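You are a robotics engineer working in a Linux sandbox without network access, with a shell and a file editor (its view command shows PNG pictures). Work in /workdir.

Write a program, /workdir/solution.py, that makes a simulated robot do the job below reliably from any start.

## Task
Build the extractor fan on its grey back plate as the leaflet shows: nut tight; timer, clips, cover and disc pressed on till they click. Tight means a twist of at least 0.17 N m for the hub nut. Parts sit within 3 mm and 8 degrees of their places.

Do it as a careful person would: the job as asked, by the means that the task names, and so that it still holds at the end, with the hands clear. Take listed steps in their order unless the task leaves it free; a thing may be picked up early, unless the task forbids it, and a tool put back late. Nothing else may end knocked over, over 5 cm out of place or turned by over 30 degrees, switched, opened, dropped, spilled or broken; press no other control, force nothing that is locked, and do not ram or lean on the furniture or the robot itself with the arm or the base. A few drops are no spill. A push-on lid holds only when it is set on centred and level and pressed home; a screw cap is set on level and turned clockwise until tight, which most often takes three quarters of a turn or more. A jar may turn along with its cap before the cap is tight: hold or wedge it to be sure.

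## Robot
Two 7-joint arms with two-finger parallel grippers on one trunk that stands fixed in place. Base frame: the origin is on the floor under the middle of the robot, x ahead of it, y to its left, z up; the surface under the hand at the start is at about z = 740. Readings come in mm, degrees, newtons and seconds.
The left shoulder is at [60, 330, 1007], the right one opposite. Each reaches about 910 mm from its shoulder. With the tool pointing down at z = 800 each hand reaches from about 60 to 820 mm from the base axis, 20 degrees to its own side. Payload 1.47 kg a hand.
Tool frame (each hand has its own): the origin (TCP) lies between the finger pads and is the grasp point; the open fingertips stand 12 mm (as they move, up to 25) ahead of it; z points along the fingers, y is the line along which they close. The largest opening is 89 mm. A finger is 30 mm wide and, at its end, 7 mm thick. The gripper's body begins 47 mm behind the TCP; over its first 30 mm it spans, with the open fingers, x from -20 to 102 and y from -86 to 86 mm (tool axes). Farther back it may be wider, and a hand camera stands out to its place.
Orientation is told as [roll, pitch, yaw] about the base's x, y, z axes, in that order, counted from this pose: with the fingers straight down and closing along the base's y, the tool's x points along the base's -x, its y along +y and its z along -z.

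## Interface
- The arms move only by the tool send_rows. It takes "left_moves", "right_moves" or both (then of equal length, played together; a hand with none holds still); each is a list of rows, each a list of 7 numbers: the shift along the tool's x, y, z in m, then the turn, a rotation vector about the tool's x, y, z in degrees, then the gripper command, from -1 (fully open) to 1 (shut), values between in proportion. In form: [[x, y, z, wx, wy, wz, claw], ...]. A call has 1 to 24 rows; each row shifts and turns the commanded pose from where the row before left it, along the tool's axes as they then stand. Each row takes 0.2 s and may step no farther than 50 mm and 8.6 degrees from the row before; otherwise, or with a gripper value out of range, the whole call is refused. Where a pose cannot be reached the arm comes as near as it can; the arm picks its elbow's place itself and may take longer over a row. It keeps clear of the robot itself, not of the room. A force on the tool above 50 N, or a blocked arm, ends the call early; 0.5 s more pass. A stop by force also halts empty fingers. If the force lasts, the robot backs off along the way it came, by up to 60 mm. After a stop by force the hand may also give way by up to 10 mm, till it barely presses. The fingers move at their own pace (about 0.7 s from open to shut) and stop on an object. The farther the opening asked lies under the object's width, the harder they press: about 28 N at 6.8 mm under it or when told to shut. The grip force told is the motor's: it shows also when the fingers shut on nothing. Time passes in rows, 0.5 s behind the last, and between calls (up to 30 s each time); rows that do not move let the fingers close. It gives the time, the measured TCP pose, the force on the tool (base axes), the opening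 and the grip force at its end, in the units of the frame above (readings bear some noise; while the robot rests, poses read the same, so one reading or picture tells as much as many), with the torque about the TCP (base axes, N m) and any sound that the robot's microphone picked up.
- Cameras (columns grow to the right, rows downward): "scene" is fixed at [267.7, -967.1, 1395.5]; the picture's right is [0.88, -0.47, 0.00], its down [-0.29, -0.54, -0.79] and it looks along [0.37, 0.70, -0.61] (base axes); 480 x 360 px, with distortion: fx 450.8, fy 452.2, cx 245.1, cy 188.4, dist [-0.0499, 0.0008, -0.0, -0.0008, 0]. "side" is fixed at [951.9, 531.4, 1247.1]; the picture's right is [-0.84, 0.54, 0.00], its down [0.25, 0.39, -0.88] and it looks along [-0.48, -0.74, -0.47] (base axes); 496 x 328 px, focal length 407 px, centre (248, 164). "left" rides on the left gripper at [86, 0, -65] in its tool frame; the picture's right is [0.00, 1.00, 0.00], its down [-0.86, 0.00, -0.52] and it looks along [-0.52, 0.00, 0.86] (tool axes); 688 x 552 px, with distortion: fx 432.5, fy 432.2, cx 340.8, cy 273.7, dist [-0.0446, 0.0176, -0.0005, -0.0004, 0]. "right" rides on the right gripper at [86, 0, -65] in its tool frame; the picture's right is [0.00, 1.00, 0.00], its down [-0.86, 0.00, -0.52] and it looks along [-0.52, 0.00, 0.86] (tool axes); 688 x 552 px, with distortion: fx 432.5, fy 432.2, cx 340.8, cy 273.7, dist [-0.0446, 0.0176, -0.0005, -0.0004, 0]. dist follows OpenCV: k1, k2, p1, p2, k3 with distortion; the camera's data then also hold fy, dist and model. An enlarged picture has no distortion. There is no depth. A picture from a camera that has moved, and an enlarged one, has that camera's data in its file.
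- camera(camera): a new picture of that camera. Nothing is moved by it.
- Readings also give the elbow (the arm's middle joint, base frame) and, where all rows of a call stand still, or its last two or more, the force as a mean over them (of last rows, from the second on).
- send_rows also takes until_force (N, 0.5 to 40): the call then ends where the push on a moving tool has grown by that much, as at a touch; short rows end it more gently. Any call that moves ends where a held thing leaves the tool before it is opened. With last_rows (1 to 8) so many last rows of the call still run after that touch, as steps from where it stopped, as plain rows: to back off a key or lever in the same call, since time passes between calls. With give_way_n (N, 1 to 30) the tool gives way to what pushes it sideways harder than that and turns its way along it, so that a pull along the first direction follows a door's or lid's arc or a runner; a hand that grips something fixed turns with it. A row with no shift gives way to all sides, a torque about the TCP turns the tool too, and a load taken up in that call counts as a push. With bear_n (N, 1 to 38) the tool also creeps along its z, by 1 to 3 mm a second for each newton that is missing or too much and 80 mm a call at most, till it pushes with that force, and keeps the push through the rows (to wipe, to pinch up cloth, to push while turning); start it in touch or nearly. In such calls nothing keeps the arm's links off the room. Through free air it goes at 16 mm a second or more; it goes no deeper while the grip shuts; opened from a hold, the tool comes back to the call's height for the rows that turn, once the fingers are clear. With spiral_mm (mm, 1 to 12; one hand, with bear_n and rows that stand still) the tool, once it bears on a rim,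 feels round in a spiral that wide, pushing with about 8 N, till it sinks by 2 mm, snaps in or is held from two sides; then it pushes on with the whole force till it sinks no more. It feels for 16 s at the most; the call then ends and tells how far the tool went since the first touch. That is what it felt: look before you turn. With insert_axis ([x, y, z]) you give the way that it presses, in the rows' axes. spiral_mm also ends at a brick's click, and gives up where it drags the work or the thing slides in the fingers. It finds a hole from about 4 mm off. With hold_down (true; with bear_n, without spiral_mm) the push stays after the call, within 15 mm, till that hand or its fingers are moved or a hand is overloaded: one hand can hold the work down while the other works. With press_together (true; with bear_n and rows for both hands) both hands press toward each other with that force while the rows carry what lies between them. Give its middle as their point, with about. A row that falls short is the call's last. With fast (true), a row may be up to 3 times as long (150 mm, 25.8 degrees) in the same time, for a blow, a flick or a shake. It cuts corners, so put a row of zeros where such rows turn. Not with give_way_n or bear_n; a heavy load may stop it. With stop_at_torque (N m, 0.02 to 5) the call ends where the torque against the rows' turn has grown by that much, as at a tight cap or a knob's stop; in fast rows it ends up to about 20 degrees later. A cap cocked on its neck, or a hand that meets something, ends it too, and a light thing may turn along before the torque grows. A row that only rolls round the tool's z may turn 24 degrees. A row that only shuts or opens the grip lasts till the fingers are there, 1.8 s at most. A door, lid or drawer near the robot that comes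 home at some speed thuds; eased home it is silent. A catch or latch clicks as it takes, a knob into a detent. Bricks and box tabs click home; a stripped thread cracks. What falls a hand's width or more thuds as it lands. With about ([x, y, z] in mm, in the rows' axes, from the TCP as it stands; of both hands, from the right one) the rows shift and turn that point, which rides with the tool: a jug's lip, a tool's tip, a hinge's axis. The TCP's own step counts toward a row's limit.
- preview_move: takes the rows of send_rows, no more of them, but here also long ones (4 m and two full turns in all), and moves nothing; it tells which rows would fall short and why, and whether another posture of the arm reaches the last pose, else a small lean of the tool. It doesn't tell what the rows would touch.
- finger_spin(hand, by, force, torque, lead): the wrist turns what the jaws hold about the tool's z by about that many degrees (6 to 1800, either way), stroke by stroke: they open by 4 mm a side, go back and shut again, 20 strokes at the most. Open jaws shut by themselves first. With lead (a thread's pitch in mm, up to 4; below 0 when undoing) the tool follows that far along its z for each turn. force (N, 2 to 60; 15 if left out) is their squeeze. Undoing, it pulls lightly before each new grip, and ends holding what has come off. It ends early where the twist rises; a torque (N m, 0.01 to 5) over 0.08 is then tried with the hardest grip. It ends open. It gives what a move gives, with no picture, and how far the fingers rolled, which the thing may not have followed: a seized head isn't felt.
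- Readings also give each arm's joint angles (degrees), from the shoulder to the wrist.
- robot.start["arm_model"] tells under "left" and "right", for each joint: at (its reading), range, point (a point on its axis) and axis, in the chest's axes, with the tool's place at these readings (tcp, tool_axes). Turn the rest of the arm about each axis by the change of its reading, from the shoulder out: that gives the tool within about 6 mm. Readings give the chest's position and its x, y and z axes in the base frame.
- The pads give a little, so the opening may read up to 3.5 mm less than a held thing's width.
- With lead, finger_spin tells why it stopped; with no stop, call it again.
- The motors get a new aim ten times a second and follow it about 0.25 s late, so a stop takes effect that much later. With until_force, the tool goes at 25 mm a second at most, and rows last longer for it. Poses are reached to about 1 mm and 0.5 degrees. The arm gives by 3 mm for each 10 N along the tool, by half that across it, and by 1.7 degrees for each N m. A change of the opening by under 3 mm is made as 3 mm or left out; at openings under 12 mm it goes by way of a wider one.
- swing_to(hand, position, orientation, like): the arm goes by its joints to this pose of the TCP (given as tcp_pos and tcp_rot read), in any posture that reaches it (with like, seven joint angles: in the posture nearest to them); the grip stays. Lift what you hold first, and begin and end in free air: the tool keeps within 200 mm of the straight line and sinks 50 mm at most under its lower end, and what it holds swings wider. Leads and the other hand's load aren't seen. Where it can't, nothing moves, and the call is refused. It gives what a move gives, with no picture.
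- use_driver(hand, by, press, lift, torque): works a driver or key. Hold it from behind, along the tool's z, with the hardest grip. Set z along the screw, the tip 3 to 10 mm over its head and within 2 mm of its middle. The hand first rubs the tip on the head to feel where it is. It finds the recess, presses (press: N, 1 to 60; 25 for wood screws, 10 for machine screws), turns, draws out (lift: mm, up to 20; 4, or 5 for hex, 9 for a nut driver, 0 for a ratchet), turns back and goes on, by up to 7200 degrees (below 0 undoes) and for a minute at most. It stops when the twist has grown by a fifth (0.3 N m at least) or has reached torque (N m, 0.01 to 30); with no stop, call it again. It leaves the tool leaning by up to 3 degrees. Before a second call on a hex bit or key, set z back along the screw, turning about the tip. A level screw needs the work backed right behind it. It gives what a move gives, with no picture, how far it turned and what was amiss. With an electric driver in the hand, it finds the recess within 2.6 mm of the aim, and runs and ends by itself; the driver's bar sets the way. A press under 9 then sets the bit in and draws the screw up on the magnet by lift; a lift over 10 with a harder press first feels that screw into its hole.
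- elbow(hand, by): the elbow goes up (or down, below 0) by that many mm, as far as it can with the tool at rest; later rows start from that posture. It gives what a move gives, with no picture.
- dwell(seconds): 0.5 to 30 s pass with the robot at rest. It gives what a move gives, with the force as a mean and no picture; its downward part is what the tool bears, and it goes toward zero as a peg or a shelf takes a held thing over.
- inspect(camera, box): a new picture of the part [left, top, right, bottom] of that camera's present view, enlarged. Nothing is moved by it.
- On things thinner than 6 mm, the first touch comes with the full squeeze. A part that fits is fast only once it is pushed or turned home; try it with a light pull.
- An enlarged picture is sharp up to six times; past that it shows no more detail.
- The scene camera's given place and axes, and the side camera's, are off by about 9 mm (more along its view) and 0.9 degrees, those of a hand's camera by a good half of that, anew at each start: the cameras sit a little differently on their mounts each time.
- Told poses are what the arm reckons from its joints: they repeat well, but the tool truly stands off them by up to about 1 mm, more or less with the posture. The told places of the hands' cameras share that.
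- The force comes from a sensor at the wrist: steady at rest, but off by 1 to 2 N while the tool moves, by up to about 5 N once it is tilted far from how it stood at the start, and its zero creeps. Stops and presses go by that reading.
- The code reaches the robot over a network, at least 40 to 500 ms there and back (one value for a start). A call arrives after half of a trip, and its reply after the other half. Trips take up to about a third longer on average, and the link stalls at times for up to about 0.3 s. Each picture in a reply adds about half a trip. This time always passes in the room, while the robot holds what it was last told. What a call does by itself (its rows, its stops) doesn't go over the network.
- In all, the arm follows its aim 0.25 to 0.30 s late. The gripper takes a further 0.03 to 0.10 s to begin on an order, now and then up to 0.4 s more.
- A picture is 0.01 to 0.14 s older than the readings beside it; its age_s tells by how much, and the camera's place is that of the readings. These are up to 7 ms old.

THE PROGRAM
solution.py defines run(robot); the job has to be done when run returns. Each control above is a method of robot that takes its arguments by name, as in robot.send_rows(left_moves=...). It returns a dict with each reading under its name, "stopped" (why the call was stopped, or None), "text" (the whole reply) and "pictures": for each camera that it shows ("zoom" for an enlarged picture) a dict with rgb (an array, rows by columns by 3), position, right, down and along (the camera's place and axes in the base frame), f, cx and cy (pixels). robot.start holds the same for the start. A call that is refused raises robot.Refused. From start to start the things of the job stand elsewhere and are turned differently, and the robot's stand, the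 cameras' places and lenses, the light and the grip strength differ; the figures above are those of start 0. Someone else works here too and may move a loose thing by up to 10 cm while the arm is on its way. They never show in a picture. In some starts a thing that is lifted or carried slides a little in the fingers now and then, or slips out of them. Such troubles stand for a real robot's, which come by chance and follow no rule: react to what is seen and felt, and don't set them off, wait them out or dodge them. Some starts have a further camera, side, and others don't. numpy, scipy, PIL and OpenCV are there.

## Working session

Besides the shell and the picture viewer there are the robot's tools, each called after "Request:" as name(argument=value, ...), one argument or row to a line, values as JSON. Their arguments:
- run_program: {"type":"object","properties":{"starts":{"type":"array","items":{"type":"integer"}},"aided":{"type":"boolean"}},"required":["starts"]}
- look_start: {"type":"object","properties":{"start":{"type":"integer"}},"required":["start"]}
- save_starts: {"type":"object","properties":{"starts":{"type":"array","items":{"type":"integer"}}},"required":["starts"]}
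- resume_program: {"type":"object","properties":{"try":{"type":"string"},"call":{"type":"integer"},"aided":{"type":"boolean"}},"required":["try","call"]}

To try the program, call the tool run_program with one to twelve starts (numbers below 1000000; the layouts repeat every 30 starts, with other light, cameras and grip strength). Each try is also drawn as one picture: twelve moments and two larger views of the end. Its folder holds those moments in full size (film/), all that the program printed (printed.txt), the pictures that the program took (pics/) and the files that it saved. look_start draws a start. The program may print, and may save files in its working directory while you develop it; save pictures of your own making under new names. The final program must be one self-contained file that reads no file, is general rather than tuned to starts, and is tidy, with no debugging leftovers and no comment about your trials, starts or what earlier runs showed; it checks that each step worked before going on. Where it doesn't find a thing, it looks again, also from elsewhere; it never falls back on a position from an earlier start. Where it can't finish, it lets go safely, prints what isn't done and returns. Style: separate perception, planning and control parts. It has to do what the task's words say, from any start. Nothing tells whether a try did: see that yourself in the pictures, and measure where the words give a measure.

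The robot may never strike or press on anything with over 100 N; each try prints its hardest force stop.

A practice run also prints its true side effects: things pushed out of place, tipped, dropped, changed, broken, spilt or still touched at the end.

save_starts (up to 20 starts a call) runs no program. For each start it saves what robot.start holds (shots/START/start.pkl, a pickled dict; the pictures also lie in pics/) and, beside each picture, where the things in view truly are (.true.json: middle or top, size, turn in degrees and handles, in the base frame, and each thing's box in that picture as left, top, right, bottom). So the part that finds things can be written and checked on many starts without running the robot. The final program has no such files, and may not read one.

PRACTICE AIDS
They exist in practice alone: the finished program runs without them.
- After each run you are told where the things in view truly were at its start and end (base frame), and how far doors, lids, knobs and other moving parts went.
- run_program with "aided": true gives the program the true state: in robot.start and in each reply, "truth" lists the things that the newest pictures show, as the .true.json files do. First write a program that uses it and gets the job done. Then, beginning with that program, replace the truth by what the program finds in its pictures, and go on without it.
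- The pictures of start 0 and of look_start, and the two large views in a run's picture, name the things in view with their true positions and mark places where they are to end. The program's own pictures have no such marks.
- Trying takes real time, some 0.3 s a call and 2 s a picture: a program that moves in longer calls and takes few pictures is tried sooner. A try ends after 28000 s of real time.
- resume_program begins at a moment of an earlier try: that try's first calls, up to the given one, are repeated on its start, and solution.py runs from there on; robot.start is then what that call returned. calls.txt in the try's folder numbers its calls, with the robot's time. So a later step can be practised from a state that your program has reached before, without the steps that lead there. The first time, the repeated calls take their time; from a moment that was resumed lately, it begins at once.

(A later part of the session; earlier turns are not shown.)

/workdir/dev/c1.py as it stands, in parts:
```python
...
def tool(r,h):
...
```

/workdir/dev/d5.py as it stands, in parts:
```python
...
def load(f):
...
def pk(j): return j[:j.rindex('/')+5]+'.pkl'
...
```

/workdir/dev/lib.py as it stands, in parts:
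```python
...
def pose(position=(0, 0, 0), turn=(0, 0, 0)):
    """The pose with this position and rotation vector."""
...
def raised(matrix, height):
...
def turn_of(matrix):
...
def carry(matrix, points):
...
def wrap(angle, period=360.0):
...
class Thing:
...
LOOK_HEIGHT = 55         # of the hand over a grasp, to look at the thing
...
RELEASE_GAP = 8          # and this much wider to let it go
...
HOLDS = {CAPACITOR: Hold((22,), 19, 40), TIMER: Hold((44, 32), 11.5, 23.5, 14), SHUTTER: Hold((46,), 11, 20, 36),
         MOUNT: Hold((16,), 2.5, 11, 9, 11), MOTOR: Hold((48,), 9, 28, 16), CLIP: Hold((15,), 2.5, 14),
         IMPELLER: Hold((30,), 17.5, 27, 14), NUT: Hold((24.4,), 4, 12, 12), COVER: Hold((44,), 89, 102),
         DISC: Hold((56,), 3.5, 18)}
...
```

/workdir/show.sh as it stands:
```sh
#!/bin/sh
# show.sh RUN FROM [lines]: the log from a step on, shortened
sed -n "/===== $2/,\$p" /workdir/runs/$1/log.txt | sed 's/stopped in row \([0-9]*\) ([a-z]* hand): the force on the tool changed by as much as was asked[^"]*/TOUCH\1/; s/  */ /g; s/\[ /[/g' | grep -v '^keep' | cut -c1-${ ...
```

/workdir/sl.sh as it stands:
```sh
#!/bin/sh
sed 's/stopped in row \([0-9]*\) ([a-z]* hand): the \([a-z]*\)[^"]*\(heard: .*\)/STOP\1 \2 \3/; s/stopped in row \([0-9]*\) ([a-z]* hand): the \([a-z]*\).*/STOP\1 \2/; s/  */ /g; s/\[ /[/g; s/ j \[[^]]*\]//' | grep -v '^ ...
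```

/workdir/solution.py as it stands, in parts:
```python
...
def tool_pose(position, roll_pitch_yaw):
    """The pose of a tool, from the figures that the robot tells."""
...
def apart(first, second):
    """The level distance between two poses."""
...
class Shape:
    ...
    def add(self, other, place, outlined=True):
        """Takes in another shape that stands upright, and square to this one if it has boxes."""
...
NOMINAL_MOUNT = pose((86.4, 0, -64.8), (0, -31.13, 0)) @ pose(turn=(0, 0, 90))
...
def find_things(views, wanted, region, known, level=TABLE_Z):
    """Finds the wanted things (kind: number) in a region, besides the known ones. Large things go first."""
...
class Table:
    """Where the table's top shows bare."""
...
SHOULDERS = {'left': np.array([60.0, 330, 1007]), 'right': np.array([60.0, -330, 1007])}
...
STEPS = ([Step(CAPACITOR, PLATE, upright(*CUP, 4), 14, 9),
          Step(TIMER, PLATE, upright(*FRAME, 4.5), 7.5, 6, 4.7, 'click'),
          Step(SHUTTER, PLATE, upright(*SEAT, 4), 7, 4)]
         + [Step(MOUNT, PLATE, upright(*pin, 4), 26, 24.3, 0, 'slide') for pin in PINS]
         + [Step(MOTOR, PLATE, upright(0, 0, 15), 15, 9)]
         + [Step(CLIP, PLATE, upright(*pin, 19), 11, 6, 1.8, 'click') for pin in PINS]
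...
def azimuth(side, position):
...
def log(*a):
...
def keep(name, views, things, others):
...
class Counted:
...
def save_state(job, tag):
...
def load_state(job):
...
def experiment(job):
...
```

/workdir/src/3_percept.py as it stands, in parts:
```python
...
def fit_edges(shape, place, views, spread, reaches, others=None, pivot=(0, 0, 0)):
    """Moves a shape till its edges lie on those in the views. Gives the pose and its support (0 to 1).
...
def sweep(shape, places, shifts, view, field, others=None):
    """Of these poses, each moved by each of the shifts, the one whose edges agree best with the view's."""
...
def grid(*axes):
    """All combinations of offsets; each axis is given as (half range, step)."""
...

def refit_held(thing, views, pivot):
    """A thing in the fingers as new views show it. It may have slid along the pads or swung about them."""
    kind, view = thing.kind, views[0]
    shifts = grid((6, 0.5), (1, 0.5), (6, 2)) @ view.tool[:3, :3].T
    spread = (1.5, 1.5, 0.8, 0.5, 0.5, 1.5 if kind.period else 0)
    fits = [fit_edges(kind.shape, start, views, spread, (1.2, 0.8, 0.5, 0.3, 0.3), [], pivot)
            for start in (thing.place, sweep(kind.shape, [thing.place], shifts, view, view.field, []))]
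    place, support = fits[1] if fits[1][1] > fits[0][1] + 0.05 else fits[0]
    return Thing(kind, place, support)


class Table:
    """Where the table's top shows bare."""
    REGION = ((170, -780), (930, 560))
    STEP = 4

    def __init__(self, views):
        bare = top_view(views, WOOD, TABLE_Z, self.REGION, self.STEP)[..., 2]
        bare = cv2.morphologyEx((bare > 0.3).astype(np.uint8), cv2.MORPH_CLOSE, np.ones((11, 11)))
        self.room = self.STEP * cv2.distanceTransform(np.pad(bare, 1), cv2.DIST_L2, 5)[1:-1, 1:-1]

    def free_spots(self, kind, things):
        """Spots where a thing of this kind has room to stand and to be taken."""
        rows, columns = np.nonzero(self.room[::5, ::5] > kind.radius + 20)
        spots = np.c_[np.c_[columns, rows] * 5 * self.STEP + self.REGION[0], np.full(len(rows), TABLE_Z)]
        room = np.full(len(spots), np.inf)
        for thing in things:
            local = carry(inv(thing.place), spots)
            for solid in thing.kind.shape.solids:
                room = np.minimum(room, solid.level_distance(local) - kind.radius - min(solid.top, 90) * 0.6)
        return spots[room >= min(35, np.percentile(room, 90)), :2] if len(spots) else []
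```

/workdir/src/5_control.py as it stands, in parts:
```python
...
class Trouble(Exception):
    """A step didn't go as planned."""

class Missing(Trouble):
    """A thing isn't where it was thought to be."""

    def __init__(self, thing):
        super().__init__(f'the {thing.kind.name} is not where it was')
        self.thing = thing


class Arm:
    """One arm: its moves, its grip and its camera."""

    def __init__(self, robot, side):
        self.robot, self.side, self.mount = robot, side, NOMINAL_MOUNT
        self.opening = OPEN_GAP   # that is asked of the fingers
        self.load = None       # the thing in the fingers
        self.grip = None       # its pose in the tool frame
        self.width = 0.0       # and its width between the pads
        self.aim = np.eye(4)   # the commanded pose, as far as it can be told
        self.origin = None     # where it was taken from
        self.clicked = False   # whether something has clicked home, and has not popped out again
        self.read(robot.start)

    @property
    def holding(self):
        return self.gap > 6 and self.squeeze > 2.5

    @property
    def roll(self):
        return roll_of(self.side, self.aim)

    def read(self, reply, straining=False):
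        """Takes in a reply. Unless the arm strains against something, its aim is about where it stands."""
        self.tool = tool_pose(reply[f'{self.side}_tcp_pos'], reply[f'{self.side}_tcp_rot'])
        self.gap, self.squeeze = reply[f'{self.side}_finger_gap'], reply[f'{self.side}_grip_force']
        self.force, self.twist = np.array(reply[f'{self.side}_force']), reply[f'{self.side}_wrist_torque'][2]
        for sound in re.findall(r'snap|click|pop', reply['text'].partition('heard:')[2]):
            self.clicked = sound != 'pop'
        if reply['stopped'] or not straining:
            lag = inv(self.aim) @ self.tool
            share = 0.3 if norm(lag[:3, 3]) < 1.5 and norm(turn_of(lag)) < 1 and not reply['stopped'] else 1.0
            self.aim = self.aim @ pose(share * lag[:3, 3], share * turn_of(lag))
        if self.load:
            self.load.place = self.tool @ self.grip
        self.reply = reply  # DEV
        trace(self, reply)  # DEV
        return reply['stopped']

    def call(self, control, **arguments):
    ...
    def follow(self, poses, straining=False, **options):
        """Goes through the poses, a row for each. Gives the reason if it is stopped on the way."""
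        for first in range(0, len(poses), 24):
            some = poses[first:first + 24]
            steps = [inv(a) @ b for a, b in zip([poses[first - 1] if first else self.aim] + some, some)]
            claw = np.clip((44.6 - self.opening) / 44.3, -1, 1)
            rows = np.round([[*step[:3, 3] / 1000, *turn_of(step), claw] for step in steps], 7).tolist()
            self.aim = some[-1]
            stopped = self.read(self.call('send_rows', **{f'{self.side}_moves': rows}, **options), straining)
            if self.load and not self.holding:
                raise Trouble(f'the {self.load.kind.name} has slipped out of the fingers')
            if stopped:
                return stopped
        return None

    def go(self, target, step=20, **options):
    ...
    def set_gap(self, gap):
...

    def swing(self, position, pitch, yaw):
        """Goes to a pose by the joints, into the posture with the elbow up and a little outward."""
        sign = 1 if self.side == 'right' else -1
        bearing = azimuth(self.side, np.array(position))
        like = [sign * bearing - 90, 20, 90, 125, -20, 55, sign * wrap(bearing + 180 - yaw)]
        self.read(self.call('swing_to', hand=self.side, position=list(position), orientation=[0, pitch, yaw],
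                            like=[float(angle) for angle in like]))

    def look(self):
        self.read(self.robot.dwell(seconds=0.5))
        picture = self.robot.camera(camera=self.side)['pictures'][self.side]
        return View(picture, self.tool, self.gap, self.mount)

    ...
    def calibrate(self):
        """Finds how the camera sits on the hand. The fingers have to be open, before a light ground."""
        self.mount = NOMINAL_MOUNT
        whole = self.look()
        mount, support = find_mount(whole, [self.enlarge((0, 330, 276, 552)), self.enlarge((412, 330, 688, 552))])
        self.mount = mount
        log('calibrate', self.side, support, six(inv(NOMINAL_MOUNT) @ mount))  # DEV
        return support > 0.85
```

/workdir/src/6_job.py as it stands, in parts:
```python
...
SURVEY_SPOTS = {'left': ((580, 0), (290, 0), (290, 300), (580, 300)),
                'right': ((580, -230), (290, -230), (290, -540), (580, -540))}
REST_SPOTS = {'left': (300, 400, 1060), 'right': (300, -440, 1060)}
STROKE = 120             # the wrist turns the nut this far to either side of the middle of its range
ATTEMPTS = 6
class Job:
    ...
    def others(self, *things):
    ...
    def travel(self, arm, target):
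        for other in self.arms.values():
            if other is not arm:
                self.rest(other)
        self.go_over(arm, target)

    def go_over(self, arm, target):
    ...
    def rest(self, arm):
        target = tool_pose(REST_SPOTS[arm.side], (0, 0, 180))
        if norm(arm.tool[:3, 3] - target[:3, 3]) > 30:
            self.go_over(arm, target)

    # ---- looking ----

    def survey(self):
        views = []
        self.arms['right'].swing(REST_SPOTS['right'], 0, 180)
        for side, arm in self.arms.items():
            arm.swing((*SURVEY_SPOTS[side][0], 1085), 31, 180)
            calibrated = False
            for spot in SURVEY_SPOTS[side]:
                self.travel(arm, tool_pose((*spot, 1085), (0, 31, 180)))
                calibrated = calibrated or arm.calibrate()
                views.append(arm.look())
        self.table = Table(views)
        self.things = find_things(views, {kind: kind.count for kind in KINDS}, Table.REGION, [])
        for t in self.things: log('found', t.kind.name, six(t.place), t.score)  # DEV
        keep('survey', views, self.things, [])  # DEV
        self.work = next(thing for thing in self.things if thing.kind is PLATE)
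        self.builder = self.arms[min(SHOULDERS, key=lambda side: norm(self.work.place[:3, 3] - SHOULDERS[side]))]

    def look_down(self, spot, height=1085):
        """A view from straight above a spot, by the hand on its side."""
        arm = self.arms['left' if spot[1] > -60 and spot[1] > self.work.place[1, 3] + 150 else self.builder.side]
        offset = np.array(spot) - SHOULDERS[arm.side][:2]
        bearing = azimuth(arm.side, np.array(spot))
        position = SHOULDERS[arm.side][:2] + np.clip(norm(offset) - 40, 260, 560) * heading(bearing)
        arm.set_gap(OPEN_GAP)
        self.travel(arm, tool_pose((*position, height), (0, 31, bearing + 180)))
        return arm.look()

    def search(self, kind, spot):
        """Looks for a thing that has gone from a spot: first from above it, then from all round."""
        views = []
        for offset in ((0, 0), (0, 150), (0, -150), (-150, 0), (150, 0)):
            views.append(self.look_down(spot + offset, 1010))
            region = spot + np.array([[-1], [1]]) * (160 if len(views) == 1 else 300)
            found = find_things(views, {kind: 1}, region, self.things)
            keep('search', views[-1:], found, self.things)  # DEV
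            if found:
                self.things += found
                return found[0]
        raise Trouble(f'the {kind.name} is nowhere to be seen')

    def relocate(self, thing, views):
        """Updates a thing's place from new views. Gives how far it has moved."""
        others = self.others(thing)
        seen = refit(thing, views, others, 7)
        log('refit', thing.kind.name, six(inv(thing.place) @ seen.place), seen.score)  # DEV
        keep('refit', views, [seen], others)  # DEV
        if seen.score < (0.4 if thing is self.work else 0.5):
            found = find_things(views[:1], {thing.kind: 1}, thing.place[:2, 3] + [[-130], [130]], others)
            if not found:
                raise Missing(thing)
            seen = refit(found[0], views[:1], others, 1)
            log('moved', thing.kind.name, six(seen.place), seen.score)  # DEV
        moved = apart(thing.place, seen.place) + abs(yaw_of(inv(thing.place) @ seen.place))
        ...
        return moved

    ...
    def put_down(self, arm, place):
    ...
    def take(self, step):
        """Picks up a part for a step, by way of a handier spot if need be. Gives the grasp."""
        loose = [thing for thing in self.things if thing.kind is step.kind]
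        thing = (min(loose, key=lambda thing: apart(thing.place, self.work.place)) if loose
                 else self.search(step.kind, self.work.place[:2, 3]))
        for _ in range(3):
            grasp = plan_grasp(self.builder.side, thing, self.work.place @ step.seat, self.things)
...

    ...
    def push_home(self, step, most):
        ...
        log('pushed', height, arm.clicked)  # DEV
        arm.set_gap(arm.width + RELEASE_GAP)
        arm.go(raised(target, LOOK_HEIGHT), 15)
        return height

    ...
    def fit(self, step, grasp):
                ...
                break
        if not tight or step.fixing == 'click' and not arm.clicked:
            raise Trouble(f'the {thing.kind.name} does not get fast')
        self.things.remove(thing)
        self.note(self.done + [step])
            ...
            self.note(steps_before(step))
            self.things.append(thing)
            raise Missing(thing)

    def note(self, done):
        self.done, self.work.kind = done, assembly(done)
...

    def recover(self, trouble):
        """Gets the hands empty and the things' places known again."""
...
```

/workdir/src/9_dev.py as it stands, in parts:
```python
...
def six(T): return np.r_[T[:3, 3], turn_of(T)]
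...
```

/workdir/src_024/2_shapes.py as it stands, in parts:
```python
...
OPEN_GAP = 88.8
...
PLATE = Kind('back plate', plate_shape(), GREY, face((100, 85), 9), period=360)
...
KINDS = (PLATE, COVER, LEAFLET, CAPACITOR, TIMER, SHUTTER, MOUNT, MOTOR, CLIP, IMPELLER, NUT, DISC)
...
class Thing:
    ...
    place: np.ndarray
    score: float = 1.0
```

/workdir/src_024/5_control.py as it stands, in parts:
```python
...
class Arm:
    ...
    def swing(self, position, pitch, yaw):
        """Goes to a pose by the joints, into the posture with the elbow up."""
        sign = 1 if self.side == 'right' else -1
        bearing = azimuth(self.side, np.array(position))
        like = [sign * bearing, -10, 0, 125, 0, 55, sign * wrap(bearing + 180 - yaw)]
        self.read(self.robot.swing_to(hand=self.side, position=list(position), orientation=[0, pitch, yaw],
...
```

Request:
resume_program(
  try="026_start5",
  call=36,
)

```text
start 5: the program ran to its end; ended at 283 s after 51 calls; force stops 0; side effects: none; picture: runs/027_start5/film.png
truly, at the start (base frame, mm): fan back plate middle [367.0, -250.0, 755.0], turned -1.0 degrees; motor mount middle [375.0, -379.0, 745.0], turned -165.0 degrees; motor mount middle [555.0, -220.0, 745.0], turned 148.0 degrees; motor mount middle [562.0, -273.0, 745.0], turned -23.0 degrees; fan motor middle [461.0, -39.0, 773.0], turned -62.0 degrees; impeller middle [504.0, 166.0, 753.0], turned 46.0 degrees; draught shutter middle [540.0, -140.0, 750.0], turned 56.0 degrees; capacitor middle [335.0, 165.0, 760.0], turned 94.0 degrees; push clip middle [647.0, -119.0, 747.0], turned -32.0 degrees; push clip middle [568.0, -44.0, 747.0], turned 61.0 degrees; push clip middle [396.0, 108.0, 747.0], turned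 -108.0 degrees; hub nut middle [233.0, -89.0, 746.0], turned -68.0 degrees; timer module middle [330.0, 91.0, 752.0], turned 28.0 degrees; grille cover middle [584.0, -479.0, 791.0], turned -93.0 degrees; trim disc middle [370.0, -474.0, 749.0], turned 96.0 degrees; leaflet middle [777.0, -125.0, 873.0], turned -89.0 degrees
truly, at the end (base frame, mm): fan back plate middle [367.0, -250.0, 755.0], turned -1.0 degrees; motor mount middle [375.0, -379.0, 745.0], turned -165.0 degrees; motor mount middle [555.0, -220.0, 745.0], turned 148.0 degrees; motor mount middle [562.0, -273.0, 745.0], turned -23.0 degrees; fan motor middle [461.0, -39.0, 773.0], turned -62.0 degrees; impeller middle [504.0, 166.0, 753.0], turned 46.0 degrees; draught shutter middle [540.0, -140.0, 750.0], turned 56.0 degrees; capacitor middle [335.0, 165.0, 760.0], turned 94.0 degrees; push clip middle [647.0, -119.0, 747.0], turned -32.0 degrees; push clip middle [568.0, -44.0, 747.0], turned 61.0 degrees; push clip middle [396.0, 108.0, 747.0], turned -108.0 degrees; hub nut middle [233.0, -89.0, 746.0], turned -68.0 degrees; timer module middle [330.0, 91.0, 752.0], turned 28.0 degrees; grille cover middle [584.0, -479.0, 791.0], turned -93.0 degrees; trim disc middle [370.0, -474.0, 749.0], turned 96.0 degrees
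r rest [-140   61  144  135  -31   99   15] [-102. -503. 1188.] roll -25
r az 15 r 330 z 812 [-102   22  113  155  -33   38   24] [  88. -426. 1287.] roll 0
r az 65 r 580 z 825 [-80 -38 138  99  31  55 -19] [  58. -114. 1212.] roll -0
r az 20 r 400 z 803 [-76 -37  97 139  53  49  82] [  67. -140. 1236.] roll 120
r az 70 r 600 z 800 [ -88  -39  153   94   21   52 -133] [  76. -108. 1205.] roll -120
r az 15 r 330 z 812 [-112   15  123  156  -23   35 -124] [  82. -393. 1297.] roll -140
r az -35 r 330 z 802 [-158   15  120  156  -24   34  157] [  30. -391. 1297.] roll 140
r az 10 r 250 z 800 [-120   41  118  169  -52   47   37] [  15. -503. 1245.] roll 0
r az 55 r 690 z 801 [-101  -66  131   58   46   73  122] [ 154.  -61. 1094.] roll 140
r az -25 r 600 z 871 [-172  -39  136   90   30   64 -158] [ 277. -335. 1210.] roll -140
r az 15 r 400 z 803 [-104  -10  120  142   15   34  -11] [ 122. -267. 1291.] roll -0
r az 72 r 500 z 800 [-67 -26 137 121  26  42  82] [  27. -165. 1252.] roll 100
r az 15 r 330 z 812 [-98  23 109 154 -36  40  26] [  95. -436. 1283.] roll -0
l rest [-126   67  144  136  -34  104   29] [ -63.  554. 1160.] roll 16
l az 15 r 330 z 800 [-87  42  97 153 -58  51  42] [ 121.  517. 1231.] roll 0
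l az 65 r 580 z 812 [ 16  54  64  97 -53  65  31] [ 287.  214. 1161.] roll -0
l az 20 r 400 z 801 [-65  56  88 137 -67  64 -74] [ 211.  529. 1169.] roll 120
l az 70 r 600 z 800 [ 34  46  46  93 -38  57 142] [ 235.  165. 1182.] roll -120
l az 15 r 330 z 800 [-26 -10  43 157  13  31 130] [  65.  293. 1302.] roll -140
l az -35 r 330 z 800 [ -16   -8  -20  157   -5   30 -136] [  63.  350. 1304.] roll 140
l az 10 r 250 z 800 [ -8 -26  23 172  18  34 -12] [ -21.  297. 1292.] roll -0
l az 55 r 690 z 803 [  36   61   35   60  -33   68 -126] [ 264.  141. 1114.] roll 140
l az -25 r 600 z 800 [ -4  39 -25  94  20  51 128] [ 278.  369. 1205.] roll -140
l az 15 r 400 z 801 [  8   4   7 144  -1  32   0] [ 131.  314. 1296.] roll 0
l az 72 r 500 z 800 [ 37  25  36 120 -22  42 -85] [ 171.  208. 1255.] roll 100
l az 15 r 330 z 800 [ -2  -8  18 158   5  30  -4] [  70.  314. 1304.] roll -0
```

```bash
cd /workdir && python3 - <<'E'
def sub(f,a,b,c=1):
    s=open(f).read(); assert a in s,(f,a); open(f,'w').write(s.replace(a,b,c))
sub('src/5_control.py',"like = [sign * bearing - 90, 20, 90, 125, -20, 55, sign * wrap(bearing + 180 - yaw)]","like = [sign * bearing, -10, 0, 125, 0, 55, sign * wrap(bearing + 180 - yaw)]")
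sub('src/5_control.py',"into the posture with the elbow up and a little outward.","into the posture with the elbow up.")
E
./show.sh 026_start10 cover 30 | ./sl.sh 150; grep -n -B3 -A6 "slipped" runs/026_start10/log.txt | ./sl.sh 170; ls runs/026_start10/*held_cover* runs/026_start10/*search*
```

```text
===== cover
state 12 432
 . 673.9 r [388.9 -169.4 912.4] [-0.2 0.1 -165.1] F [0.1 -0.3 0.5] T -0.01 g 88.8 0.0
 . 675.0 r [388.9 -169.4 912.4] [-0.2 0.1 -165. ] F [0. -0.3 0.5] T -0.02 g 88.8 0.1
refit back plate [0.35 -0.63 0.46 0. 0. 0.05] 0.65
guide [0.04 0.04 0. 0. 0. 0. ] 0.65
grasp cover 0.22 [-0. -0. 112.69 -178.46 -23.49 -0. ] 180
 . 678.3 r [595.5 -281.4 908.4] [0. -0.2 -158. ] F [-0.1 0. 0.2] T 0.0 g 55.7 0.1
 . 679.3 r [595.2 -281.3 908.6] [0. -0.1 -158. ] F [0. 0. 0.4] T 0.0 g 55.7 0.1
refit cover [-0.4 -1.04 -0.18 0. 0. 0.01] 0.72
 . 681.2 r [595.9 -283.1 868.8] [0. -0.1 -158. ] F [0. -0.1 0.5] T 0.01 g 55.7 0.1
 . 682.6 r [595. -282.4 852.7] [0.3 0.1 -157.5] F [-0.3 -0.2 0.2] T 0.01 g 55.7 0.0
at grasp [-0.61 -0.27 -0.01 -0.3 0.1 -0.27]
 . 684.1 r [595.9 -282.7 852.4] [0.3 0.1 -157.6] F [0.2 0.1 0.6] T -0.01 g 44.0 28.4
 . 685.3 r [595.7 -282.6 878.2] [0.2 0.1 -157.6] F [-0.1 0. -1.3] T -0.01 g 44.0 27.7
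 . 689.4 r [359.7 -176.4 882.4] [0.3 0.1 -165.1] F [-0.2 -0.1 -1.2] T -0.01 g 43.5 27.2
 . 690.4 r [359.6 -176.4 882.9] [0.3 0.1 -165.1] F [0. -0.3 -1.4] T -0.01 g 43.5 26.9
held cover [0.75 -0.51 2.29 0.02 0.06 -0.27] 0.5
state overcover 447
 . 691.7 r [359.2 -177.4 870.8] [0.3 0.1 -165.1] F [-0.1 0.1 -1.5] T 0.0 g 43.5 27.0
 . 692.7 r [359.2 -177.3 870.9] [0.3 0.1 -165.1] F [-0.3 -0.1 -1.6] T 0.0 g 43.5 26.8
over seat [0.2 -0.04 11.82 0.03 -0.05 0.14]
 . 694.1 r [359.2 -177. 868.1] [0.3 0.1 -165.1] F [-0.3 0. -1.6] T 0.01 g 43.5 27.1 TOUCH3
down [0.19 0.26 9.02 0.03 -0.05 0.14]
 . 695.4 r [359.7 -176.5 867.8] [0.2 0.2 -165.1] F [0.3 -0.3 0.8] T 0.02 g 43.5 27.3 TOUCH4
down [0.84 1. 8.72 0.16 -0.12 0.14]
 . 697.2 r [358.3 -177.6 885. ] [0.3 0. -165.6] F [-0.1 -0.2 -1.3] T 0.01 g 43.5 27.4
 . 698.2 r [359. -178. 884.7] [0.3 0. -165.6] F [0. -0.2 -1.5] T 0.0 g 43.5 27.0
held cover [-0.01 0.04 -0.02 0.13 0.02 0.06] 0.5
state overcover 455
190-at grasp [0.58 0.02 0.36 -0.2 0.4 0. ]
191- . 213.2 r [440.3 -368.1 767.8] [0.2 0.4 150. ] F [0. 0. 0.1] T 0.01 g 13.1 10.0
192- . 214.4 r [439.9 -368.2 793.1] [0.2 0.4 150.1] F [0.1 -0.1 -0.1] T -0.01 g 14.4 0.4
193:TROUBLE the mount has slipped out of the fingers
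194- . 215.6 r [439.9 -368.2 793. ] [0.2 0.4 150. ] F [0.2 0. -0.3] T -0.01 g 24.0 0.1
195- . 217.0 r [440. -368.1 847.8] [0.2 0.4 150.1] F [0. 0.2 -0.1] T 0.01 g 24.0 0.1
196- . 219.6 r [399.6 -363.5 1009.9] [0. 31.3 174.1] F [0.6 -0.3 -0.6] T 0.02 g 88.3 0.2
197- . 220.7 r [399.6 -363.5 1010. ] [0. 31.3 174.1] F [0.7 -0.3 -0.6] T 0.02 g 88.3 0.1
198-keep 21 search
199-===== mount
--
753- . 773.4 r [345.2 -405.3 766.4] [0.3 0.1 149.9] F [0.1 -0.2 0.6] T -0.01 g 56.0 28.0
754- . 774.5 r [344.5 -404.7 791.6] [0.3 0.1 149.9] F [0.1 -0.4 0.6] T -0.01 g 56.0 27.7
755- . 776.6 r [347.8 -359. 888.8] [0.4 0.3 162.7] F [0.4 -0.4 1. ] T -0.01 g 0.0 22.4 heard: thud STOP7 held
756:TROUBLE the disc has slipped out of the fingers
757- . 778.2 r [347.7 -359. 888.8] [0.4 0.3 162.7] F [0.3 -0.7 0.9] T 0.0 g 64.0 0.2
758- . 779.5 r [348.2 -358.8 943.3] [0.4 0.3 162.7] F [-0.1 -0.3 0.6] T -0.01 g 64.0 0.0
759- . 782.2 r [318.5 -356.2 1009.5] [0.1 31.1 174.1] F [1.1 -0.8 0.5] T 0.03 g 88.8 0.0
760- . 783.2 r [318.6 -356.2 1009.6] [0.1 31.1 174.1] F [0.9 -0.7 0.4] T 0.03 g 88.8 0.1
761-keep 80 search
762-===== disc
runs/026_start10/k021_search_mount.jpg
runs/026_start10/k071_held_cover.jpg
runs/026_start10/k072_held_cover.jpg
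runs/026_start10/k073_held_cover.jpg
runs/026_start10/k076_held_cover.jpg
runs/026_start10/k080_search_disc.jpg
```

```bash
cd /workdir && python3 mont.py 1 1 runs/026_start10/k071_held_cover.jpg runs/026_start10/k076_held_cover.jpg; sed -n '199,215p' runs/026_start10/log.txt | ./sl.sh 150; grep -h "^held" runs/026*/log.txt | python3 -c "
import sys,re
for l in sys.stdin:
    n=[float(x) for x in re.findall(r'-?\d+\.?\d*',l)]
    if max(map(abs,n[:3]))>1.2 or max(map(abs,n[3:6]))>1.0 or n[6]<.6: print(re.sub(' +',' ',l.strip()))
"
```

```text
===== mount
state 3 136
grasp mount 2.03 [-0. -0. 27.73 -173.87 46.59 0. ] -45
 . 224.0 r [440.3 -367.3 823.1] [0. 0.1 149.9] F [0. 0.1 0. ] T 0.0 g 27.2 0.1
 . 225.1 r [439.9 -367.2 823.1] [0. 0.1 150. ] F [0. 0.3 0.1] T 0.0 g 27.2 0.0
refit mount [-0.33 -0.65 0.23 0. 0. 0. ] 0.92
 . 226.5 r [439.6 -367.3 794.3] [0.1 -0.1 150. ] F [-0.1 0.3 0. ] T 0.01 g 27.2 0.0
 . 228.3 r [439.7 -367.3 767.8] [0.1 -0.1 149.9] F [0.2 0.1 0. ] T 0.01 g 27.2 0.1
at grasp [-0.19 -0.2 0.16 -0.1 -0.1 0.1 ]
 . 230.0 r [439.6 -367.3 767.8] [0.1 -0.1 149.9] F [0. 0.1 0.1] T 0.02 g 13.1 8.1
 . 231.2 r [438.9 -367.6 792.9] [0.1 -0.1 149.9] F [-0.1 0. -0.3] T 0.01 g 13.1 8.2
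 . 236.7 r [328.6 -172.2 815.2] [-0.2 -0.1 -76.1] F [0. 0.2 -0.1] T 0.01 g 13.1 7.8
 . 237.8 r [328.7 -172.3 815.3] [-0.1 -0.1 -76.2] F [0.2 0.3 -0.2] T 0.01 g 13.1 7.0
held mount [-0.51 0.07 0.53 -0.02 0.1 0. ] 0.61
refit back plate [-0.16 0.63 -0.04 0. 0. 0.14] 0.6
held timer [ 0.08 0.07 2.14 0.2 -0.16 -0.16] 0.83
held cover [ 0.75 -0.51 2.29 0.02 0.06 -0.27] 0.5
held cover [-0.01 0.04 -0.02 0.13 0.02 0.06] 0.5
held cover [ 0.04 0.06 -0.04 0.15 -0.18 0.02] 0.5
held cover [-0.47 -0.28 2.16 0.1 0.01 1.65] 0.73
held mount [-0.99 0.1 0.65 -0.08 0.2 -0. ] 0.5
held mount [-0.38 0.27 0.33 0. 0.12 0. ] 0.57
```

View /workdir/pics/m.png

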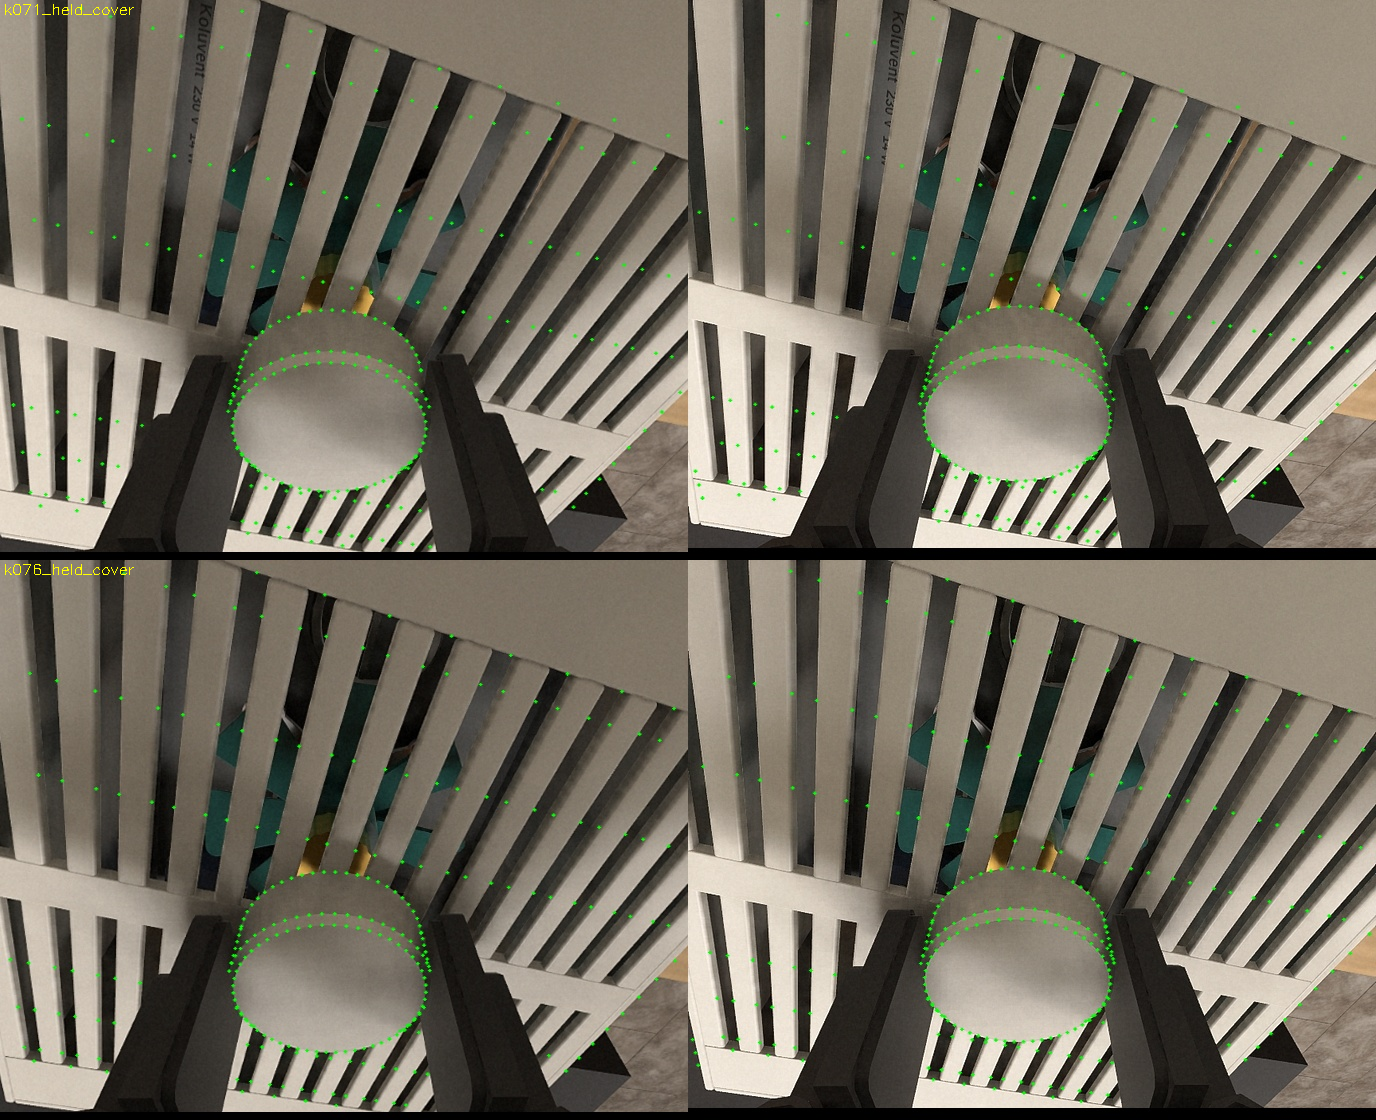

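```bash
cd /workdir && grep -B16 -A1 "^moved back" runs/026_start4/log.txt | head -20 | sed 's/  */ /g; s/\[ /[/g; s/stopped in.*/STOP/; s/ j \[[^]]*\]//' | cut -c1-130; grep "^found back" runs/026_start4/log.txt;  grep -B2 "^moved back" runs/026_start10/log.txt runs/026_start4/log.txt | cut -c1-130
```

```text
over seat [0.05 0.26 13.44 -0.08 -0.1 -0.24]
 . 366.9 r [530.3 -270. 788. ] [-0.3 -0.6 178.8] F [-0.2 0. 0.9] T 0.0 g 14.8 28.3 STOP
down [-0.01 0.19 2.34 -0.08 -0.1 -0.14]
 . 368.3 r [530.3 -269.6 787.8] [-0.5 -0.5 178.8] F [0.2 -0.2 -0.1] T 0.0 g 22.8 0.0
 . 369.9 r [529.7 -269. 843.2] [-0.5 -0.5 178.8] F [0.4 0.1 0.1] T -0.01 g 22.8 0.0
 . 374.1 r [530.8 -270. 814.5] [0.2 0.1 -91. ] F [0. -0.2 0.2] T -0.01 g 0.0 22.7
 . 375.3 r [530.6 -271.2 812.4] [0.2 0.1 -91.1] F [0.2 -0.1 0.5] T 0.0 g 0.0 22.9
 . 377.6 r [531.1 -270.8 798.2] [0.2 0.1 -91.1] F [-0.2 0.1 1. ] T 0.0 g 0.0 22.1 STOP
 . 378.9 r [531. -270.5 798. ] [0.5 0.1 -91.1] F [0.1 -0.4 7.2] T 0.0 g 0.0 22.0
 . 380.4 r [531.4 -270.6 797.5] [0.6 0.2 -91.1] F [-0.4 -0.1 12.8] T -0.01 g 0.0 21.8
 . 381.8 r [530.7 -270.8 796.8] [0.8 0.3 -91.1] F [-0.4 0.3 17.9] T 0.0 g 0.0 22.5 heard: snap
pushed -0.77 True
 . 383.5 r [529.7 -270. 851.6] [-0.2 0.3 -91. ] F [0.1 0.1 -0.3] T -0.01 g 22.8 0.2
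 . 384.8 r [530.5 -269.4 852. ] [-0.2 0.2 -91.1] F [0.1 0. 0. ] T -0.01 g 22.8 0.0
refit back plate [-7.23 1.72 -0.78 0. 0. 0. ] 0.24
keep 41 refit
moved back plate [480.04 -269.02 740.46 0. 0. -1.08] 0.44
seated [0.41 0.16 -0.06 0. 0. 0. ] 0.66
--
 . 689.8 r [486. -269. 838.9] [-0.2 -0.2 -176.4] F [0. 0.4 5.8] T 0.29 g 24.0 27.5
found back plate [ 489.92 -270.71  740.7     0.      0.     -0.92] 0.56
runs/026_start10/log.txt-refit back plate [ 6.63  6.74 -0.32  0.    0.    1.36] 0.21
runs/026_start10/log.txt-keep 56 refit
runs/026_start10/log.txt:moved back plate [ 359.06 -177.61  740.14    0.      0.    178.65] 0.48
--
runs/026_start4/log.txt-refit back plate [-7.23  1.72 -0.78  0.    0.    0.  ] 0.24
runs/026_start4/log.txt-keep 41 refit
runs/026_start4/log.txt:moved back plate [ 480.04 -269.02  740.46    0.      0.     -1.08] 0.44
--
runs/026_start4/log.txt-refit back plate [ 1.61  0.6  -0.04  0.    0.   -2.97] 0.35
runs/026_start4/log.txt-keep 62 refit
runs/026_start4/log.txt:moved back plate [ 485.87 -269.58  740.27    0.      0.     -6.11] 0.63
```

```bash
cd /workdir && python3 - <<'E'
def sub(f,a,b,c=1):
    s=open(f).read(); assert a in s,(f,a); open(f,'w').write(s.replace(a,b,c))
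J='src/6_job.py'; C='src/5_control.py'; V='src/3_percept.py'
sub(J,"""        arm.set_gap(arm.width + RELEASE_GAP)
        arm.go(raised(target, LOOK_HEIGHT), 15)
""","""        arm.go(raised(target, LOOK_HEIGHT), 15)
""")
s=open(V).read()
a=s.index('def refit_held'); b=s.index('class Table')
s=s[:a]+'''def refit_held(thing, views, pivot):
    """A thing in the fingers as new views show it. It may have slid, turned or swung between the pads."""
    kind, view = thing.kind, views[0]

    def fit(start, swing):
        spread = (1.5, 1.5, 0.8, swing, swing, 1.5 if kind.period else 0)
        return Thing(kind, *fit_edges(kind.shape, start, views, spread, (1.2, 0.8, 0.5, 0.3, 0.3), [], pivot))

    hinge = pose(carry(thing.place, pivot), turn_of(view.tool))
    shifts = (grid((4, 0.7), (0.7, 0.7), (4.5, 1.5)) + (0, 0, 3)) @ view.tool[:3, :3].T
    best = fit(thing.place, 0.5)
    for most_swing in (0, 12):
        turns = grid((0, 1), (most_swing, 3), (9 if kind.period else 0, 1))
        places = [hinge @ pose(turn=turn) @ inv(hinge) @ thing.place for turn in turns]
        other = fit(sweep(kind.shape, places, shifts, view, view.field, []), 0.5 + most_swing / 8)
        if other.score > best.score + 0.05:
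            best = other
    return best


'''+s[b:]
open(V,'w').write(s)
sub(C,"""        self.force, self.twist =""","""        self.joints = reply[f'{self.side}_joint angles']
        self.force, self.twist =""")
sub(C,"""    def read(self""",'''    @property
    def wound(self):
        """Whether the first and third joints have crept against each other, which uses up their range."""
        return abs(self.joints[2]) > 60

    def read(self''')
sub(J,"""            if other is not arm:
                self.rest(other)
""","""            if other is not arm or arm.wound and not arm.load:
                self.rest(other)
""")
sub(J,"""        if norm(arm.tool[:3, 3] - target[:3, 3]) > 30:
            self.go_over(arm, target)
""","""        if norm(arm.tool[:3, 3] - target[:3, 3]) > 30:
            self.go_over(arm, target)
        if arm.wound:
            arm.swing(REST_SPOTS[arm.side], 0, 180)
""")
E
./build.sh; cat > dev/d12.py <<'E'
from d5 import *
import time
rng=np.random.default_rng(1); seen={}
for j in sorted(glob.glob('../runs/026_start[14]*/k*_held_*.jpg')):
    V,T,O=load(pk(j)); t=T[0]; seen[t.kind.name]=seen.get(t.kind.name,0)+1
    if seen[t.kind.name]>2 and 'k07' not in j: continue
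    piv=(0,0,HOLDS[t.kind].tips+4); t0=time.time()
    r=refit_held(t,V,piv); dt=time.time()-t0; tool=V[0].tool
    H=pose(carry(r.place,piv),turn_of(tool)); out=[]
    for sh,tu in (((1,0,-3),(0,0,5)),((-2,0,-5),(0,7,-3))):
        q=refit_held(Thing(t.kind,H@pose(sh,(tu[0],tu[1],tu[2]*bool(t.kind.period)))@inv(H)@r.place),V,piv)
        e=six(inv(r.place)@q.place); out.append('%.2f e%.1fmm %.1f/%.1fdeg'%(q.score,norm(e[:3]),norm(e[3:5]),e[5]))
    print(j[-28:-4].split('/')[-1],'%.2f'%r.score,six(inv(H)@r.place@inv(t.place)@H).round(1),*out,'%.1fs'%dt)
E
cd dev; python3 d12.py
```

```text
k003_held_capacitor 0.85 [-0.   0.  -0.   0.  -0.1 -0. ] 0.85 e0.0mm 0.0/-0.0deg 0.85 e0.1mm 0.0/0.0deg 0.1s
k008_held_timer 0.86 [-0.  -0.   0.   0.1 -0.   0. ] 0.86 e0.0mm 0.0/-0.0deg 0.86 e0.0mm 0.0/-0.0deg 0.4s
k010_held_timer 0.83 [-0.  -0.   0.   0.1 -0.   0.1] 0.84 e0.0mm 0.0/0.1deg 0.83 e0.0mm 0.0/-0.0deg 0.3s
k016_held_shutter 0.73 [ 0.  0. -0. -0. -0.  0.] 0.73 e0.0mm 0.0/-0.1deg 0.73 e0.0mm 0.0/-0.1deg 0.7s
k023_held_mount 0.64 [-0.3  0.   0.2 -0.   0.1  0. ] 0.64 e0.1mm 0.0/-0.0deg 0.63 e0.5mm 0.4/0.0deg 0.1s
k028_held_mount 0.67 [-0.2  0.   0.2 -0.1 -0.  -0. ] 0.64 e2.0mm 0.1/0.0deg 0.66 e3.7mm 0.8/-0.0deg 0.1s
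k039_held_motor 0.79 [-0. -0.  0. -0. -0. -0.] 0.79 e0.0mm 0.0/-0.0deg 0.79 e0.0mm 0.0/0.0deg 1.2s
k044_held_clip 0.76 [ 0.2  0.  -0.1  0.1  0.2 -0. ] 0.76 e0.5mm 0.1/0.0deg 0.76 e0.3mm 0.1/-0.0deg 0.1s
k049_held_clip 0.70 [ 0.4 -0.  -0.3  0.   0.3 -0. ] 0.71 e0.1mm 0.1/-0.0deg 0.71 e0.3mm 0.3/0.0deg 0.1s
k060_held_impeller 0.93 [-0.  -0.   0.   0.1 -0.   0. ] 0.93 e0.0mm 0.0/0.0deg 0.92 e0.3mm 0.2/0.0deg 0.1s
k065_held_nut 0.84 [-0.1 -0.   0.1 -0.  -0.1 -0. ] 0.84 e0.4mm 0.1/0.0deg 0.83 e0.4mm 0.3/0.0deg 0.1s
k071_held_cover 0.73 [ 0.1  0.1 -0.  -0.  -0.   3.8] 0.73 e0.0mm 0.0/0.0deg 0.73 e0.0mm 0.0/-0.0deg 1.1s
k072_held_cover 0.73 [ 0.1  0.1 -0.1 -0.1 -0.1  3.8] 0.73 e0.0mm 0.0/0.0deg 0.73 e0.0mm 0.0/0.0deg 1.2s
k073_held_cover 0.73 [ 0.1  0.  -0.1 -0.1 -0.1  3.8] 0.73 e0.0mm 0.0/-0.0deg 0.73 e0.0mm 0.0/-0.0deg 1.3s
k076_held_cover 0.73 [-0. -0.  0.  0. -0.  0.] 0.73 e0.0mm 0.0/-0.0deg 0.73 e0.0mm 0.0/-0.0deg 1.3s
k082_held_disc 0.90 [ 0. -0. -0.  0.  0.  0.] 0.90 e0.0mm 0.0/-0.0deg 0.90 e0.0mm 0.0/0.0deg 0.1s
k003_held_capacitor 0.84 [ 0.   0.  -0.   0.  -0.1  0. ] 0.84 e0.1mm 0.0/0.0deg 0.84 e0.1mm 0.0/0.0deg 0.1s
k013_held_shutter 0.68 [-0. -0.  0.  0. -0. -0.] 0.68 e0.0mm 0.0/0.0deg 0.69 e0.1mm 0.1/0.1deg 0.8s
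k034_held_motor 0.79 [-0. -0.  0.  0.  0.  0.] 0.79 e0.0mm 0.0/0.0deg 0.79 e0.0mm 0.0/-0.0deg 1.1s
k055_held_impeller 0.91 [ 0. -0. -0.  0.  0.  0.] 0.89 e1.1mm 0.5/0.0deg 0.86 e2.3mm 1.1/-0.0deg 0.1s
k060_held_nut 0.80 [-0.   0.   0.  -0.   0.1  0. ] 0.78 e0.7mm 0.2/0.0deg 0.80 e0.4mm 0.3/0.0deg 0.1s
k070_held_disc 0.81 [ 0. -0. -0.  0.  0. -0.] 0.81 e0.0mm 0.0/-0.0deg 0.81 e0.0mm 0.0/0.0deg 0.1s
```

```bash
cd /workdir && python3 - <<'E'
def sub(f,a,b,c=1):
    s=open(f).read(); assert a in s,(f,a); open(f,'w').write(s.replace(a,b,c))
def cut(f,a,b,new):
    s=open(f).read(); i=s.index(a); j=s.index(b,i) if b else len(s); open(f,'w').write(s[:i]+new+s[j:])
J='src/6_job.py'; C='src/5_control.py'; S='src/2_shapes.py'
sub(S,"    score: float = 1.0\n","    score: float = 1.0\n    lost: bool = False       # it is known to have gone from its place\n")
cut(C,'class Missing','class Arm','''class Stuck(Exception):
    """The job can't go on."""


''')
sub(C,"""        self.robot, self.side, self.mount = robot, side, NOMINAL_MOUNT
""","""        self.robot, self.side, self.mount, self.calibrated = robot, side, NOMINAL_MOUNT, False
""")
sub(C,"        self.mount = mount\n","        self.mount, self.calibrated = mount, support > 0.85\n")
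sub(C,"        return support > 0.85\n","")
sub(C,"""            if self.load and not self.holding:
                raise Trouble(f'the {self.load.kind.name} has slipped out of the fingers')
""","""            if self.load and not self.holding:
                thing, self.load, thing.lost = self.load, None, True
                raise Trouble(f'the {thing.kind.name} has slipped out of the fingers')
""")
cut(J,'    def survey(self)','    def look_down','''    def tour(self, shift):
        """Views of the whole table, from both hands."""
        views = []
        for side, arm in self.arms.items():
            arm.set_gap(OPEN_GAP)
            for spot in SURVEY_SPOTS[side]:
                self.travel(arm, tool_pose(np.add((*spot, SURVEY_HEIGHT), shift), (0, CAMERA_LEAN, 180)))
                if not arm.calibrated:
                    arm.calibrate()
                views.append(arm.look())
        return views

    def survey(self):
        """Finds all things, going round again from other spots as long as one is missing."""
        for side in ('right', 'left'):
            self.arms[side].swing(REST_SPOTS[side])
        wanted = {kind: kind.count for kind in KINDS}
        for shift in TOUR_SHIFTS:
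            views = self.tour(shift)
            self.table = self.table or Table(views)
            for thing in find_things(views, wanted, Table.REGION, self.things):
                log('found', thing.kind.name, six(thing.place), thing.score)  # DEV
                self.things.append(thing)
                wanted[thing.kind] -= 1
            keep('survey', views, self.things, [])  # DEV
            wanted = {kind: count for kind, count in wanted.items() if count}
            if not wanted:
                break
        if PLATE in wanted:
            raise Stuck('the back plate is nowhere to be seen')
        self.work = next(thing for thing in self.things if thing.kind is PLATE)
        self.builder = self.arms[min(SHOULDERS, key=lambda side: norm(self.work.place[:3, 3] - SHOULDERS[side]))]

''')
sub(J,"def look_down(self, spot, height=1085):","def look_down(self, spot, height):")
sub(J,"(0, 31, bearing + 180)","(0, CAMERA_LEAN, bearing + 180)")
sub(J,"REST_SPOTS = {","SURVEY_HEIGHT = 1085\nTOUR_SHIFTS = ((0, 0, 0), (-50, 70, -20), (-20, -70, -20))\nCAMERA_LEAN = 31         # with the hand pitched by this much its camera looks straight down\nREST_SPOTS = {")
sub(J,"arm.swing(REST_SPOTS[arm.side], 0, 180)","arm.swing(REST_SPOTS[arm.side])")
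cut(C,'    def swing(self','    def look(self','''    def swing(self, position):
        """Goes by the joints to point down at a position, with the elbow up and the camera on the far side."""
        bearing = float(azimuth(self.side, np.array(position))) * (1 if self.side == 'right' else -1)
        self.read(self.call('swing_to', hand=self.side, position=list(position), orientation=[0, 0, 180],
                            like=[bearing, -10, 0, 125, 0, 55, bearing]))

''')
cut(J,'    def search(self','    def relocate','''    def search(self, kind, spot, others):
        """Looks for a thing that has gone from a spot: from above it, from all round, then all over the table."""
        views = []
        for offset in ((0, 0), (0, 150), (0, -150), (-150, 0), (150, 0), None):
            views += [self.look_down(spot + offset, 1010)] if offset else self.tour(TOUR_SHIFTS[0])
            region = spot + np.array([[-1], [1]]) * (160 if len(views) == 1 else 300) if offset else Table.REGION
            found = find_things(views, {kind: 1}, region, others)
            keep('search', views[-1:], found, others)  # DEV
            if found:
                return found[0]
        raise Stuck(f'the {kind.name} is nowhere to be seen')

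''')
sub(J,"""                raise Missing(thing)
            seen =""","""                thing.lost = True
                raise Trouble(f'the {thing.kind.name} is not where it was')
            seen =""")
sub(J,"""        loose = [thing for thing in self.things if thing.kind is step.kind]
        thing = (min(loose, key=lambda thing: apart(thing.place, self.work.place)) if loose
                 else self.search(step.kind, self.work.place[:2, 3]))
""","""        if not any(thing.kind is step.kind for thing in self.things):
            self.things.append(self.search(step.kind, self.work.place[:2, 3], self.things))
        thing = min((thing for thing in self.things if thing.kind is step.kind),
                    key=lambda thing: apart(thing.place, self.work.place))
""")
sub(J,"""        if not tight or step.fixing == 'click' and not arm.clicked:
            raise Trouble(f'the {thing.kind.name} does not get fast')
""","""        if not tight:
            raise Stuck(f'the {thing.kind.name} does not get tight')
        if step.fixing == 'click' and not arm.clicked:
            thing.lost = True
            raise Trouble(f'the {thing.kind.name} does not click')
""")
sub(J,"""            self.things.append(thing)
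            raise Missing(thing)
""","""            self.things.append(thing)
            thing.lost = True
            raise Trouble(f'the {thing.kind.name} is not on its seat')
""")
cut(J,'    def recover(self',None,'''    def put_back(self, arm):
        if arm.load:
            self.put_down(arm, arm.origin)

    def recover(self):
        """Gets the hands empty and the things' places known again."""
        for arm in self.arms.values():
            self.put_back(arm)
        for thing in self.things:
            if thing.lost:
                thing.place, thing.lost = self.search(thing.kind, thing.place[:2, 3], self.others(thing)).place, False

    def build(self):
        if not load_state(self):  # DEV
            self.survey()
        if 'experiment' in globals(): return experiment(self)  # DEV
        attempts = 0
        while len(self.done) < len(STEPS):
            step = STEPS[len(self.done)]
            try:
                self.recover()
                log('=====', step.kind.name)  # DEV
                save_state(self, len(self.done))  # DEV
                self.fit(step, self.take(step))
                attempts = 0
            except Trouble as trouble:
                log('TROUBLE', trouble)  # DEV
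                attempts += 1
                if attempts == ATTEMPTS:
                    raise Stuck(trouble) from trouble

    def withdraw(self):
        """Puts back what is still held and takes the hands away."""
        for action, arm in itertools.product((self.put_back, self.rest), self.arms.values()):
            try:
                action(arm)
            except Trouble as trouble:
                print(f'While leaving off: {trouble}.')


def run(robot):
    robot = Counted(robot)  # DEV
    job = Job(robot)
    try:
        job.build()
    except (Trouble, Stuck) as reason:
        print(f'Stopped: {reason}.')
        print('Not done:', ', '.join(step.kind.name for step in STEPS[len(job.done):]))
    job.withdraw()


''')
E
./build.sh solution.py; python3 -m pyflakes solution.py 2>&1 | head; grep -n "Missing" solution.py
```

```text
python3.13: No module named pyflakes
```

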